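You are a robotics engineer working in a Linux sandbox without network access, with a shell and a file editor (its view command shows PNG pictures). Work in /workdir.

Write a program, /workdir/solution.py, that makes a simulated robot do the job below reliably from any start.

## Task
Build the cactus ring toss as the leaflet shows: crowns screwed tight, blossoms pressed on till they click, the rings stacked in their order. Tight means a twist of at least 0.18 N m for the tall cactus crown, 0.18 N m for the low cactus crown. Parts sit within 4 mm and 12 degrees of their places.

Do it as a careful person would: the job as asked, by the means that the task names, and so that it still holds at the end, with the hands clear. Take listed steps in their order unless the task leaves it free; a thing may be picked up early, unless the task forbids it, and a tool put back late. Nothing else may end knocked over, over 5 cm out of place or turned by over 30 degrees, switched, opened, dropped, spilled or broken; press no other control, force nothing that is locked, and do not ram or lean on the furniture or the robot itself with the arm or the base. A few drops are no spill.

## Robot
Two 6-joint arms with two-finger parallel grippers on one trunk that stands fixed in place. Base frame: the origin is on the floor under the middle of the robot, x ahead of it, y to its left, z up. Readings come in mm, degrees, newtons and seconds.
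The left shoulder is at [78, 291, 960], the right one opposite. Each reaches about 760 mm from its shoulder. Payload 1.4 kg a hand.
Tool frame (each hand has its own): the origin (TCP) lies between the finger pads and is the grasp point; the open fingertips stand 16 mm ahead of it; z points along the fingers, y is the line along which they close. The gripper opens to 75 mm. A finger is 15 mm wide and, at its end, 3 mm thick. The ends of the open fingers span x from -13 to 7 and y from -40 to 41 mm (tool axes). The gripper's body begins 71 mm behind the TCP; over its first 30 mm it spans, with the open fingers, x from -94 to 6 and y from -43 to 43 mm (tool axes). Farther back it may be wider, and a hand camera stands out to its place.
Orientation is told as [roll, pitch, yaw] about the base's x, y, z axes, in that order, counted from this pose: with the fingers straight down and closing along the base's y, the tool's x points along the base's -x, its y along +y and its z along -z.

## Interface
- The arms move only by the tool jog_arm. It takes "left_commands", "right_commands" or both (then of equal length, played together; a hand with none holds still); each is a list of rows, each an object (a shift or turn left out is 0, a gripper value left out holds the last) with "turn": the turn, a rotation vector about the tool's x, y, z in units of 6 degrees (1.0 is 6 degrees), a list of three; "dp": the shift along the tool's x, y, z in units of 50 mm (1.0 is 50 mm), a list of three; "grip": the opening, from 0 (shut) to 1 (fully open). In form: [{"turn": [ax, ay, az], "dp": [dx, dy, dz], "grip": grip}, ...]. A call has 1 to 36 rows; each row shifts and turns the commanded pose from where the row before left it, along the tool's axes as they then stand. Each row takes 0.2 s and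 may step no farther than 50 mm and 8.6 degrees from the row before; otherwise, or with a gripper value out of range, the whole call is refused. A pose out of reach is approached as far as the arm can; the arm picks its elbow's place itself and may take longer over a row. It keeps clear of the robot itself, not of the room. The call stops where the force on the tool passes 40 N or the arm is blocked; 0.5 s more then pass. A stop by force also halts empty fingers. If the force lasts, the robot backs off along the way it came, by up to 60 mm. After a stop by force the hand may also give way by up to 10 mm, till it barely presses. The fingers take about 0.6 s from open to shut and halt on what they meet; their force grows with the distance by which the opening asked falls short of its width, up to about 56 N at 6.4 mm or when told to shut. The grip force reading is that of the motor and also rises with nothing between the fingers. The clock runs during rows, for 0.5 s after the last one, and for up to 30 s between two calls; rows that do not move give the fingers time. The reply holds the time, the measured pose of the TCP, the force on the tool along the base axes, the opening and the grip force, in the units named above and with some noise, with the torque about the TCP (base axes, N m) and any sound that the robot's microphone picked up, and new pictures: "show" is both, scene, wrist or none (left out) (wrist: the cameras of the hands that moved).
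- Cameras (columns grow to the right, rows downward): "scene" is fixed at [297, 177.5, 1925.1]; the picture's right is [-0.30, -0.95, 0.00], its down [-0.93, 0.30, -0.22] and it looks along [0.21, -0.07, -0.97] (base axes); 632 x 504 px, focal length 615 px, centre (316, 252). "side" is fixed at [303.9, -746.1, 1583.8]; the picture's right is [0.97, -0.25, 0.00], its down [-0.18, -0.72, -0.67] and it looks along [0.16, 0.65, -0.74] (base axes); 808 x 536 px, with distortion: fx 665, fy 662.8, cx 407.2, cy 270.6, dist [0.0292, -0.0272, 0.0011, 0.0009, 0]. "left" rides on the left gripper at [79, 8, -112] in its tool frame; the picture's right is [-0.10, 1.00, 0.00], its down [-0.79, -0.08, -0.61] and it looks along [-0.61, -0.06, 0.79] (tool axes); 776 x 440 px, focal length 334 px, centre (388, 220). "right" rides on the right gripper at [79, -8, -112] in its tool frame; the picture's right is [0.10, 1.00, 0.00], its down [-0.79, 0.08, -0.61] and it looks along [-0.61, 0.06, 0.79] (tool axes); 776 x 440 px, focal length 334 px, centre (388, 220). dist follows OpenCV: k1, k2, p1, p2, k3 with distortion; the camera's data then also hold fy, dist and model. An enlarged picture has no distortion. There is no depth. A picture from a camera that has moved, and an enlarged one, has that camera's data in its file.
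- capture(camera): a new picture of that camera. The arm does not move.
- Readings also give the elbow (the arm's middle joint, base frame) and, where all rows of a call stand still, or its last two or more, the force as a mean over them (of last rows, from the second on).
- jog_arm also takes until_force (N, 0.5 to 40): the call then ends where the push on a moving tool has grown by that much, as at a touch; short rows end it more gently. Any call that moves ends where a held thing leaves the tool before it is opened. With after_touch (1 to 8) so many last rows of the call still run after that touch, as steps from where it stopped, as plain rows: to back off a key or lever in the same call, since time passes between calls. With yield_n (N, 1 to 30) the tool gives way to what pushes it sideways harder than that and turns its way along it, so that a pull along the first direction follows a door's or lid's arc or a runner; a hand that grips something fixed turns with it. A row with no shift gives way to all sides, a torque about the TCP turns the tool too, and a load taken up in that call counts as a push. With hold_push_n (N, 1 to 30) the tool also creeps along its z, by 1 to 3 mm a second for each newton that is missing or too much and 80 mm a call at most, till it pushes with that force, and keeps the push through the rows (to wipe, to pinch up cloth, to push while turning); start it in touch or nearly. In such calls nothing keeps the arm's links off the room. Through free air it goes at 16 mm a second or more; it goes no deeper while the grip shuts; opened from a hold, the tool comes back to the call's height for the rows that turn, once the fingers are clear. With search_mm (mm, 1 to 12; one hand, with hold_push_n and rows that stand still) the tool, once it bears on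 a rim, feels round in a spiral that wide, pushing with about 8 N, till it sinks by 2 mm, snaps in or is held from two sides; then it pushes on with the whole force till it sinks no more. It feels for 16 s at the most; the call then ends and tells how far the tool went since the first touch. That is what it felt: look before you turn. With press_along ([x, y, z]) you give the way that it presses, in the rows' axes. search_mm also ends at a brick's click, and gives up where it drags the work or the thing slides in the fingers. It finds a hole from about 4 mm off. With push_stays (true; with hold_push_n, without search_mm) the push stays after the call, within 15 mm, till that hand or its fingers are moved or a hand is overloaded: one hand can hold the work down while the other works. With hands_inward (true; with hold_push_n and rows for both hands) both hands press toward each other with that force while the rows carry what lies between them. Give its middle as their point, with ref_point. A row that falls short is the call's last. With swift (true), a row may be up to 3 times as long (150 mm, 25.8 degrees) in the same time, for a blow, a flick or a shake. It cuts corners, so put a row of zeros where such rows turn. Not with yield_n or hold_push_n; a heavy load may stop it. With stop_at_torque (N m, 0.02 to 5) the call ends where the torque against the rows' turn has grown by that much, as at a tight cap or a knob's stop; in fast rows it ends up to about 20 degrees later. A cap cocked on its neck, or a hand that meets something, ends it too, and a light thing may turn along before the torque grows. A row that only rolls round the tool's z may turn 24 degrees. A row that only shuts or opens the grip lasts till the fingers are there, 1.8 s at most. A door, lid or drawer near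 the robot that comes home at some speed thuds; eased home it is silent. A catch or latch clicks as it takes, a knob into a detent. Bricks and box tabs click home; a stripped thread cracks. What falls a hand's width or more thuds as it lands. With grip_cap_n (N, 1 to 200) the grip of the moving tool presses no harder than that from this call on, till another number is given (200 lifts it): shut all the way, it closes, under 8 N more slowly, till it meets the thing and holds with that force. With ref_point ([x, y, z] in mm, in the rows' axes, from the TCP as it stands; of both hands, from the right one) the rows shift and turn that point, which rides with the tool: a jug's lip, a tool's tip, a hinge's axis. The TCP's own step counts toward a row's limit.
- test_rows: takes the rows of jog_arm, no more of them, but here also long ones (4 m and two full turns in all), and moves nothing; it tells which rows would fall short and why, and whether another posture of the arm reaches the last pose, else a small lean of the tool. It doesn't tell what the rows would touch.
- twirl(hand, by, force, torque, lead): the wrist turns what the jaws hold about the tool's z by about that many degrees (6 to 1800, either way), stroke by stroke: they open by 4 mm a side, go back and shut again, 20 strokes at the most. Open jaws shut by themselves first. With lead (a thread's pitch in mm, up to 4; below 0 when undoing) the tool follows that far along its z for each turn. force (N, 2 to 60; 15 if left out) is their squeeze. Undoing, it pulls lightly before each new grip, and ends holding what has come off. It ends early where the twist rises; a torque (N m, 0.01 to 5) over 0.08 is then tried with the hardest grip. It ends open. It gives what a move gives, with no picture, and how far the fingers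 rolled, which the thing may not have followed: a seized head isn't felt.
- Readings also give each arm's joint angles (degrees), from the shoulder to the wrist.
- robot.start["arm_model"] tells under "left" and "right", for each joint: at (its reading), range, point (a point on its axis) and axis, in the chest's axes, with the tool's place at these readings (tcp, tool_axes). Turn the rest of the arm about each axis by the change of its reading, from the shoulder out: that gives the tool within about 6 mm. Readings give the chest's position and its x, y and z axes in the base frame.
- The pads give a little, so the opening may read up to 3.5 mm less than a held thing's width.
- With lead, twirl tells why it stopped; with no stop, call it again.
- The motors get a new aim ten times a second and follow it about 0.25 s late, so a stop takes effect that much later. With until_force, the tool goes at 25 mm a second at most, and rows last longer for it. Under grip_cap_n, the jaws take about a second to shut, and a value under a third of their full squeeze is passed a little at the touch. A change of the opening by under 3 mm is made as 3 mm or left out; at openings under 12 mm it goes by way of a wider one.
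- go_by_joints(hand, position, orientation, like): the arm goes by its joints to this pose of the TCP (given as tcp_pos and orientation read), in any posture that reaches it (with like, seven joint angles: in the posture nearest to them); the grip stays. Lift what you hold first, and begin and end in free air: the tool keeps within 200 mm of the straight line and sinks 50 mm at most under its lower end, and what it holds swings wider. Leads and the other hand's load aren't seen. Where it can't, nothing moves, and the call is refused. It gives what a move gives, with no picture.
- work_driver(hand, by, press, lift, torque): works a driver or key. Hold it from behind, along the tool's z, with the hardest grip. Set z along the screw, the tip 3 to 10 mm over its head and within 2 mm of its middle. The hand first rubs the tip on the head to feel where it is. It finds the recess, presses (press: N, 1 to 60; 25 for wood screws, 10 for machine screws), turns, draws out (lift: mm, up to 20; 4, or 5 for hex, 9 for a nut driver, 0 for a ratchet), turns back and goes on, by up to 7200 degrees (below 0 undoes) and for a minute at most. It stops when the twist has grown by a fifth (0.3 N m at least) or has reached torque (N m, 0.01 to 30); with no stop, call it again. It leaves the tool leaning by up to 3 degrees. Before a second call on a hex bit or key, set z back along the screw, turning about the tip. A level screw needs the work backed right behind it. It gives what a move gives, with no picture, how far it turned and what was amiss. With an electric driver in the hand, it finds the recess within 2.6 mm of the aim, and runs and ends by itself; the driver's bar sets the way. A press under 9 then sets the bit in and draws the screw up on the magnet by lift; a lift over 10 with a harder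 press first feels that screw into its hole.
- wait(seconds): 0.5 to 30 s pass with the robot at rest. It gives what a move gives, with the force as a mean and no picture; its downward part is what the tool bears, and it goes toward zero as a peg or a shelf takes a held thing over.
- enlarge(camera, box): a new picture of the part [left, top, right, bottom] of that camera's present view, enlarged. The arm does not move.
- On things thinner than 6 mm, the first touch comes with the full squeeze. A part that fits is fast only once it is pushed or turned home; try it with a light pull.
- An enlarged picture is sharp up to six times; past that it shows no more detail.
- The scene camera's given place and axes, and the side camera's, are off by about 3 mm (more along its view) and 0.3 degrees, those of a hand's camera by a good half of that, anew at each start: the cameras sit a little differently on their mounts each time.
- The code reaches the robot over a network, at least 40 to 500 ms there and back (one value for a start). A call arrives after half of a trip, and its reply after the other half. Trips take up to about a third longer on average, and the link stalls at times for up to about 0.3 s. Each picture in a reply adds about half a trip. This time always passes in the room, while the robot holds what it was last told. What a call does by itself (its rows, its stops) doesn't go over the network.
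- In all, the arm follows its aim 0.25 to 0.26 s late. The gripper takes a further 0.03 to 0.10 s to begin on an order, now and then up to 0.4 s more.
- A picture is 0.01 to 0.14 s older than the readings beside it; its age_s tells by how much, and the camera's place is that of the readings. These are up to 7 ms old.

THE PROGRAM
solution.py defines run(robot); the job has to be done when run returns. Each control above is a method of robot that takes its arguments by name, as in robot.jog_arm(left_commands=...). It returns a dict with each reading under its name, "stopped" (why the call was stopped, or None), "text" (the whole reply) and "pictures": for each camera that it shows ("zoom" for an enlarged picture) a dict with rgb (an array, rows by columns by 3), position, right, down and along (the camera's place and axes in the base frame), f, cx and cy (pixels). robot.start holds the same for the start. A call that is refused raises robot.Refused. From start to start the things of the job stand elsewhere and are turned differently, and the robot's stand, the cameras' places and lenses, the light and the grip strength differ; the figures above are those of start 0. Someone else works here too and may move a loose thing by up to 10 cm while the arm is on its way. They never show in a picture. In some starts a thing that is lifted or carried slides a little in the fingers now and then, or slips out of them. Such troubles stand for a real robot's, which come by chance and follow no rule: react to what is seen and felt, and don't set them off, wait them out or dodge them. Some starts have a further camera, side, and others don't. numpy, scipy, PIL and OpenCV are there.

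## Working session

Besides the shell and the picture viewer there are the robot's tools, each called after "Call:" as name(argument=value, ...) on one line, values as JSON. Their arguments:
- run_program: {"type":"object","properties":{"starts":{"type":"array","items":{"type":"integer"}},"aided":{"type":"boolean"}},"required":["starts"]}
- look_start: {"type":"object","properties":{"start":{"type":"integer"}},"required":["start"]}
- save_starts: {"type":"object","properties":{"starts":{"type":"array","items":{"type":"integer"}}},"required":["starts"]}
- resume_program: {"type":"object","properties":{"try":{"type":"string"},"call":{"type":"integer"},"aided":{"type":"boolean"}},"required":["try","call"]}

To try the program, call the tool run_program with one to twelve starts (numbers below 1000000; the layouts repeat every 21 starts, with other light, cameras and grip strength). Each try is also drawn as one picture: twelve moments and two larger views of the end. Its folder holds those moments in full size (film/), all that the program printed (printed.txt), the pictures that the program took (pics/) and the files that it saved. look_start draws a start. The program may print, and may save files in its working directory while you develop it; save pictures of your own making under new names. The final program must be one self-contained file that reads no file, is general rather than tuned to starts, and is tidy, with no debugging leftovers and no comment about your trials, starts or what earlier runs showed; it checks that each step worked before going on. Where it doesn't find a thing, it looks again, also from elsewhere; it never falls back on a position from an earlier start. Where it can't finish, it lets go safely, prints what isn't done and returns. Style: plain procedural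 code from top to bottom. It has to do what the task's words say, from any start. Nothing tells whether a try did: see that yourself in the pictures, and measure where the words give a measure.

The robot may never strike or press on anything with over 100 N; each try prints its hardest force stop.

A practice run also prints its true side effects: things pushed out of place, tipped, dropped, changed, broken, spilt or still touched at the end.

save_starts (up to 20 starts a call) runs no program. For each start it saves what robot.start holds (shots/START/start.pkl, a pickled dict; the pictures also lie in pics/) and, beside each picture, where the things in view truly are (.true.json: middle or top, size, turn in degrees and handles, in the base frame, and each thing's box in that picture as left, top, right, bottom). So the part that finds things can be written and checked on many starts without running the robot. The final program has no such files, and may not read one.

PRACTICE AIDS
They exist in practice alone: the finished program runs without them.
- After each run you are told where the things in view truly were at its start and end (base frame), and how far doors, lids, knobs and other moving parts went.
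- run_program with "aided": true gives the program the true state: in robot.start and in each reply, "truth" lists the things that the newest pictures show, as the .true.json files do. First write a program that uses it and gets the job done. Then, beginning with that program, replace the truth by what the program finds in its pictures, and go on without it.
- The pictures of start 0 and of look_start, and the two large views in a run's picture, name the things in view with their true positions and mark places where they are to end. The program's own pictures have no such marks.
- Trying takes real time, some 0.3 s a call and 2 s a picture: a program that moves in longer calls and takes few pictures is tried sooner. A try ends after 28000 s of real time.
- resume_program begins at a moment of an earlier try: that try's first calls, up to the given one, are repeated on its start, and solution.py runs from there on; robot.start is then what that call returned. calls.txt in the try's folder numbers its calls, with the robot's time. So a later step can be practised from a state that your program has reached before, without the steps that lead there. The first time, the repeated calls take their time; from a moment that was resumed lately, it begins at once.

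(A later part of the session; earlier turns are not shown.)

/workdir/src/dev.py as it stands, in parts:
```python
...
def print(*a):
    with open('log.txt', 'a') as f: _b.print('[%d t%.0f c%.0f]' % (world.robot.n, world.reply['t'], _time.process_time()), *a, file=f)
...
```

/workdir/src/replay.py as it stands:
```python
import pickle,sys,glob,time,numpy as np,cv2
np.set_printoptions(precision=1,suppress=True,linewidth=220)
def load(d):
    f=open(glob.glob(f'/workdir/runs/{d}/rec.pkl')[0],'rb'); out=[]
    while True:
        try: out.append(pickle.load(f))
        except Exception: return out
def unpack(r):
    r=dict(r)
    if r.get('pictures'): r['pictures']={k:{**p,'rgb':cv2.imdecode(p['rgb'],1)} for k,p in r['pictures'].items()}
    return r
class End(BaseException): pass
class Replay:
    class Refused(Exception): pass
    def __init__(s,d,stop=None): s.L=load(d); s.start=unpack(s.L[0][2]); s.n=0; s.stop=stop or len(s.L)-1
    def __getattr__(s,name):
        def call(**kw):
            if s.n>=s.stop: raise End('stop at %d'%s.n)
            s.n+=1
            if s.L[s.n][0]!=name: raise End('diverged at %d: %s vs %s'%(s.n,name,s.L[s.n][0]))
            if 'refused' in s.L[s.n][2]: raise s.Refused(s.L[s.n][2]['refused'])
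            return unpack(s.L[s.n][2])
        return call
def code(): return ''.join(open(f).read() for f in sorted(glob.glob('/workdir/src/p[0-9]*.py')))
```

```bash
cd /workdir; df -h . | tail -1; du -sh runs; ls runs/017_start3 runs/017_start3/pics | head -30; python - <<'E'
import sys; sys.path[:0]=['src']
from replay import *
L=load('017_start3')
for n,kw,r in L[1:4]:
    print(n,{k:(v if k not in('pictures',) else list(v)) for k,v in r.items() if not k.startswith('right') and not k.startswith('left')})
E
grep -h -i -E "sound|thud|click|heard" -r runs/*/printed.txt runs/*/calls.txt runs/*/log.txt 2>/dev/null | head -5; ls runs/015_start1; cat runs/015_start1/log.txt | tail -22 | cut -c1-200
```

```text
/dev/vda        252G  2.7G   79G   4% /
986M	runs
runs/017_start3:
calls.txt
film
film.png
log.txt
pics
printed.txt
rec.pkl
solution.py

runs/017_start3/pics:
000_left.json
000_left.png
000_right.json
000_right.png
000_scene.json
000_scene.png
000_side.json
000_side.png
005_scene.json
005_scene.png
006_zoom.json
006_zoom.png
007_zoom.json
007_zoom.png
008_zoom.json
008_zoom.png
009_zoom.json
009_zoom.png
010_zoom.json
jog_arm {'stopped': None, 'text': "t: 5.3\nleft_tcp_pos: [215.5, 548.4, 1026.8]\nleft_orientation: [-0.2, -9.1, 54.9]\nleft_ft_force: [-1.7, -3.3, -2.5]\nleft_ft_torque: [0.01, 0.0, 0.04]\nleft_opening: 74.9\nleft_gripper_force: 0.1\nleft_joint angles: [-57.9, 6.7, 0.0, 85.9, 78.3, 89.3, -3.0]\nleft_elbow: [86.9, 343.0, 1222.0]\nright_tcp_pos: [317.2, -108.4, 945.3]\nright_orientation: [0.0, -0.7, 0.3]\nright_ft_force: [-0.3, -0.3, 0.8]\nright_ft_torque: [0.0, -0.01, 0.0]\nright_opening: 74.9\nright_gripper_force: 0.0\nright_joint angles: [32.7, 18.5, 0.0, 90.8, 70.1, 90.4, 32.4]\nright_elbow: [147.0, -244.0, 1209.9]\nleft joints allow a turn about the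 tool's z of: [120.0, -130.0]\nchest position: [-0.1, -0.0, 960.0]\nchest axes: [[1.0, 0.0, 0.0], [0.0, 1.0, 0.0], [0.0, 0.0, 1.0]]", 't': 5.3, 'chest position': [-0.1, -0.0, 960.0], 'chest axes': [[1.0, 0.0, 0.0], [0.0, 1.0, 0.0], [0.0, 0.0, 1.0]], 'pictures': []}
jog_arm {'stopped': None, 'text': "t: 11.3\nleft_tcp_pos: [215.5, 548.7, 1027.1]\nleft_orientation: [-0.2, -9.2, 55.0]\nleft_ft_force: [-0.6, -1.9, -2.4]\nleft_ft_torque: [-0.01, -0.04, 0.04]\nleft_opening: 74.9\nleft_gripper_force: 0.0\nleft_joint angles: [-58.0, 6.7, 0.0, 85.8, 78.3, 89.3, -2.9]\nleft_elbow: [86.9, 343.0, 1222.0]\nright_tcp_pos: [216.5, -550.5, 1028.5]\nright_orientation: [0.1, -9.5, -54.5]\nright_ft_force: [0.0, 1.6, -0.4]\nright_ft_torque: [-0.01, 0.04, 0.07]\nright_opening: 74.9\nright_gripper_force: 0.1\nright_joint angles: [-57.9, 6.9, 0.0, 85.3, 78.3, 89.3, -3.4]\nright_elbow: [88.1, -343.8, 1222.0]\nright joints allow a turn about the tool's z of: [130.0, -120.0]\nchest position: [-0.1, -0.0, 960.0]\nchest axes: [[1.0, 0.0, 0.0], [0.0, 1.0, 0.0], [0.0, 0.0, 1.0]]", 't': 11.3, 'chest position': [-0.1, -0.0, 960.0], 'chest axes': [[1.0, 0.0, 0.0], [0.0, 1.0, 0.0], [0.0, 0.0, 1.0]], 'pictures': []}
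capture {'stopped': None, 'text': 'taken', 'taken': '', 'pictures': ['scene']}
calls.txt
end.png
film
film.png
log.pkl
log.txt
pics
printed.txt
s12.png
s16.png
s20.png
s26.png
s33.png
s42.png
s56.png
solution.py
   truth [('tall cactus crown', [555.0, 136.0, 890.0], -155.0, 0)]
   truth [('game board', [547.0, 32.0, 795.0], -94.0, 0)]
 grip 33 t333 e [ 0.6 -1.4  0.5] [ 0.2 -0.  -0.2] dq [-15  15 -30   7  -8  26] F [-2.9, 3.3, 0.3] [-0.07, -0.1, -0.1] op 32.5 29.9 
 turn t334 e [2.1 0.7 0.9] [ 0.1 -0.5  1.3] dq [ -17   45  -67   18 -135  -66] F [3.8, -4.3, -1.4] [0.14, 0.08, 0.39] op 32.3 28.6 
 turn t335 e [2.1 0.5 1.3] [-0.6 -0.2  1.7] dq [ -17   28  -76   59 -138 -143] F [3.3, -3.1, 0.1] [0.03, 0.0, 0.48] op 31.9 26.8 
 turn t338 e [3.  0.9 0.5] [-0.4 -0.1  2.2] dq [ -35   28  -36  -25 -212 -155] F [-2.7, -0.7, 0.1] [0.04, -0.02, 0.49] op 32.8 31.4 
   truth [('tall cactus crown', [557.0, 137.0, 890.0], -161.0, 0)]
   truth [('game board', [538.0, 34.0, 795.0], -100.0, 0)]
 grip 42 t343 e [-0.9 -0.8 -0.4] [ 0.2  0.4 -0. ] dq [-15   5 -30  75  -9 -12] F [0.6, 1.2, -0.3] [0.01, -0.09, -0.08] op 32.8 40.7 
 turn t344 e [ 1.   1.1 -0.4] [-0.  -0.2  1.8] dq [ -26   52  -80   81 -173 -125] F [2.6, -2.3, 0.2] [0.02, 0.06, 0.42] op 32.6 39.7 
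 turn t346 e [ 0.6  1.4 -0.6] [-0.  -0.3  1.9] dq [ -34   34  -28   11 -194 -112] F [-1.0, -1.8, -0.1] [0.08, -0.09, 0.45] op 32.1 35.8 
 turn t348 e [ 2.2  0.3 -1.2] [-0.8  0.6  2.6] dq [ -42   43  -56   28 -222 -224] F [-5.0, 0.0, 0.3] [-0.11, -0.14, 0.65] op 32.3 37.4 
   truth [('tall cactus crown', [556.0, 136.0, 890.0], -169.0, 0)]
   truth [('game board', [524.0, 36.0, 795.0], -108.0, 0)]
 grip 56 t354 e [-0.5  0.4 -0.6] [-0.1  0.4  0.1] dq [  6   3 -28  78   9 -32] F [3.1, -1.0, -0.4] [0.05, 0.06, -0.02] op 32.6 50.7 
 turn t356 e [ 1.3  0.7 -0.4] [-0.2 -0.6  2. ] dq [ -36   60  -57   12 -206 -148] F [3.0, -3.7, -2.3] [0.04, -0.29, 0.49] op 32.6 50.8 
 turn t357 e [ 0.9  0.7 -0.6] [-0.3 -0.   2.1] dq [ -40   45  -65   63 -205 -158] F [-1.4, -1.7, 0.8] [0.15, 0.07, 0.51] op 32.6 50.9 
 turn t359 e [ 1.8  1.3 -0.9] [-0.1  0.4  2.3] dq [ -40   25  -40   31 -228 -152] F [-3.7, -2.0, 0.2] [0.17, -0.01, 0.64] op 32.6 50.5 
   truth [('tall cactus crown', [558.0, 137.0, 890.0], 157.0, 0)]
   truth [('game board', [474.0, 72.0, 795.0], -142.0, 0)]
   truth [('tall cactus crown', [558.0, 137.0, 890.0], 157.0, 0)]
[([474.0, 72.0, 795.0], -142.0, 0)]
```

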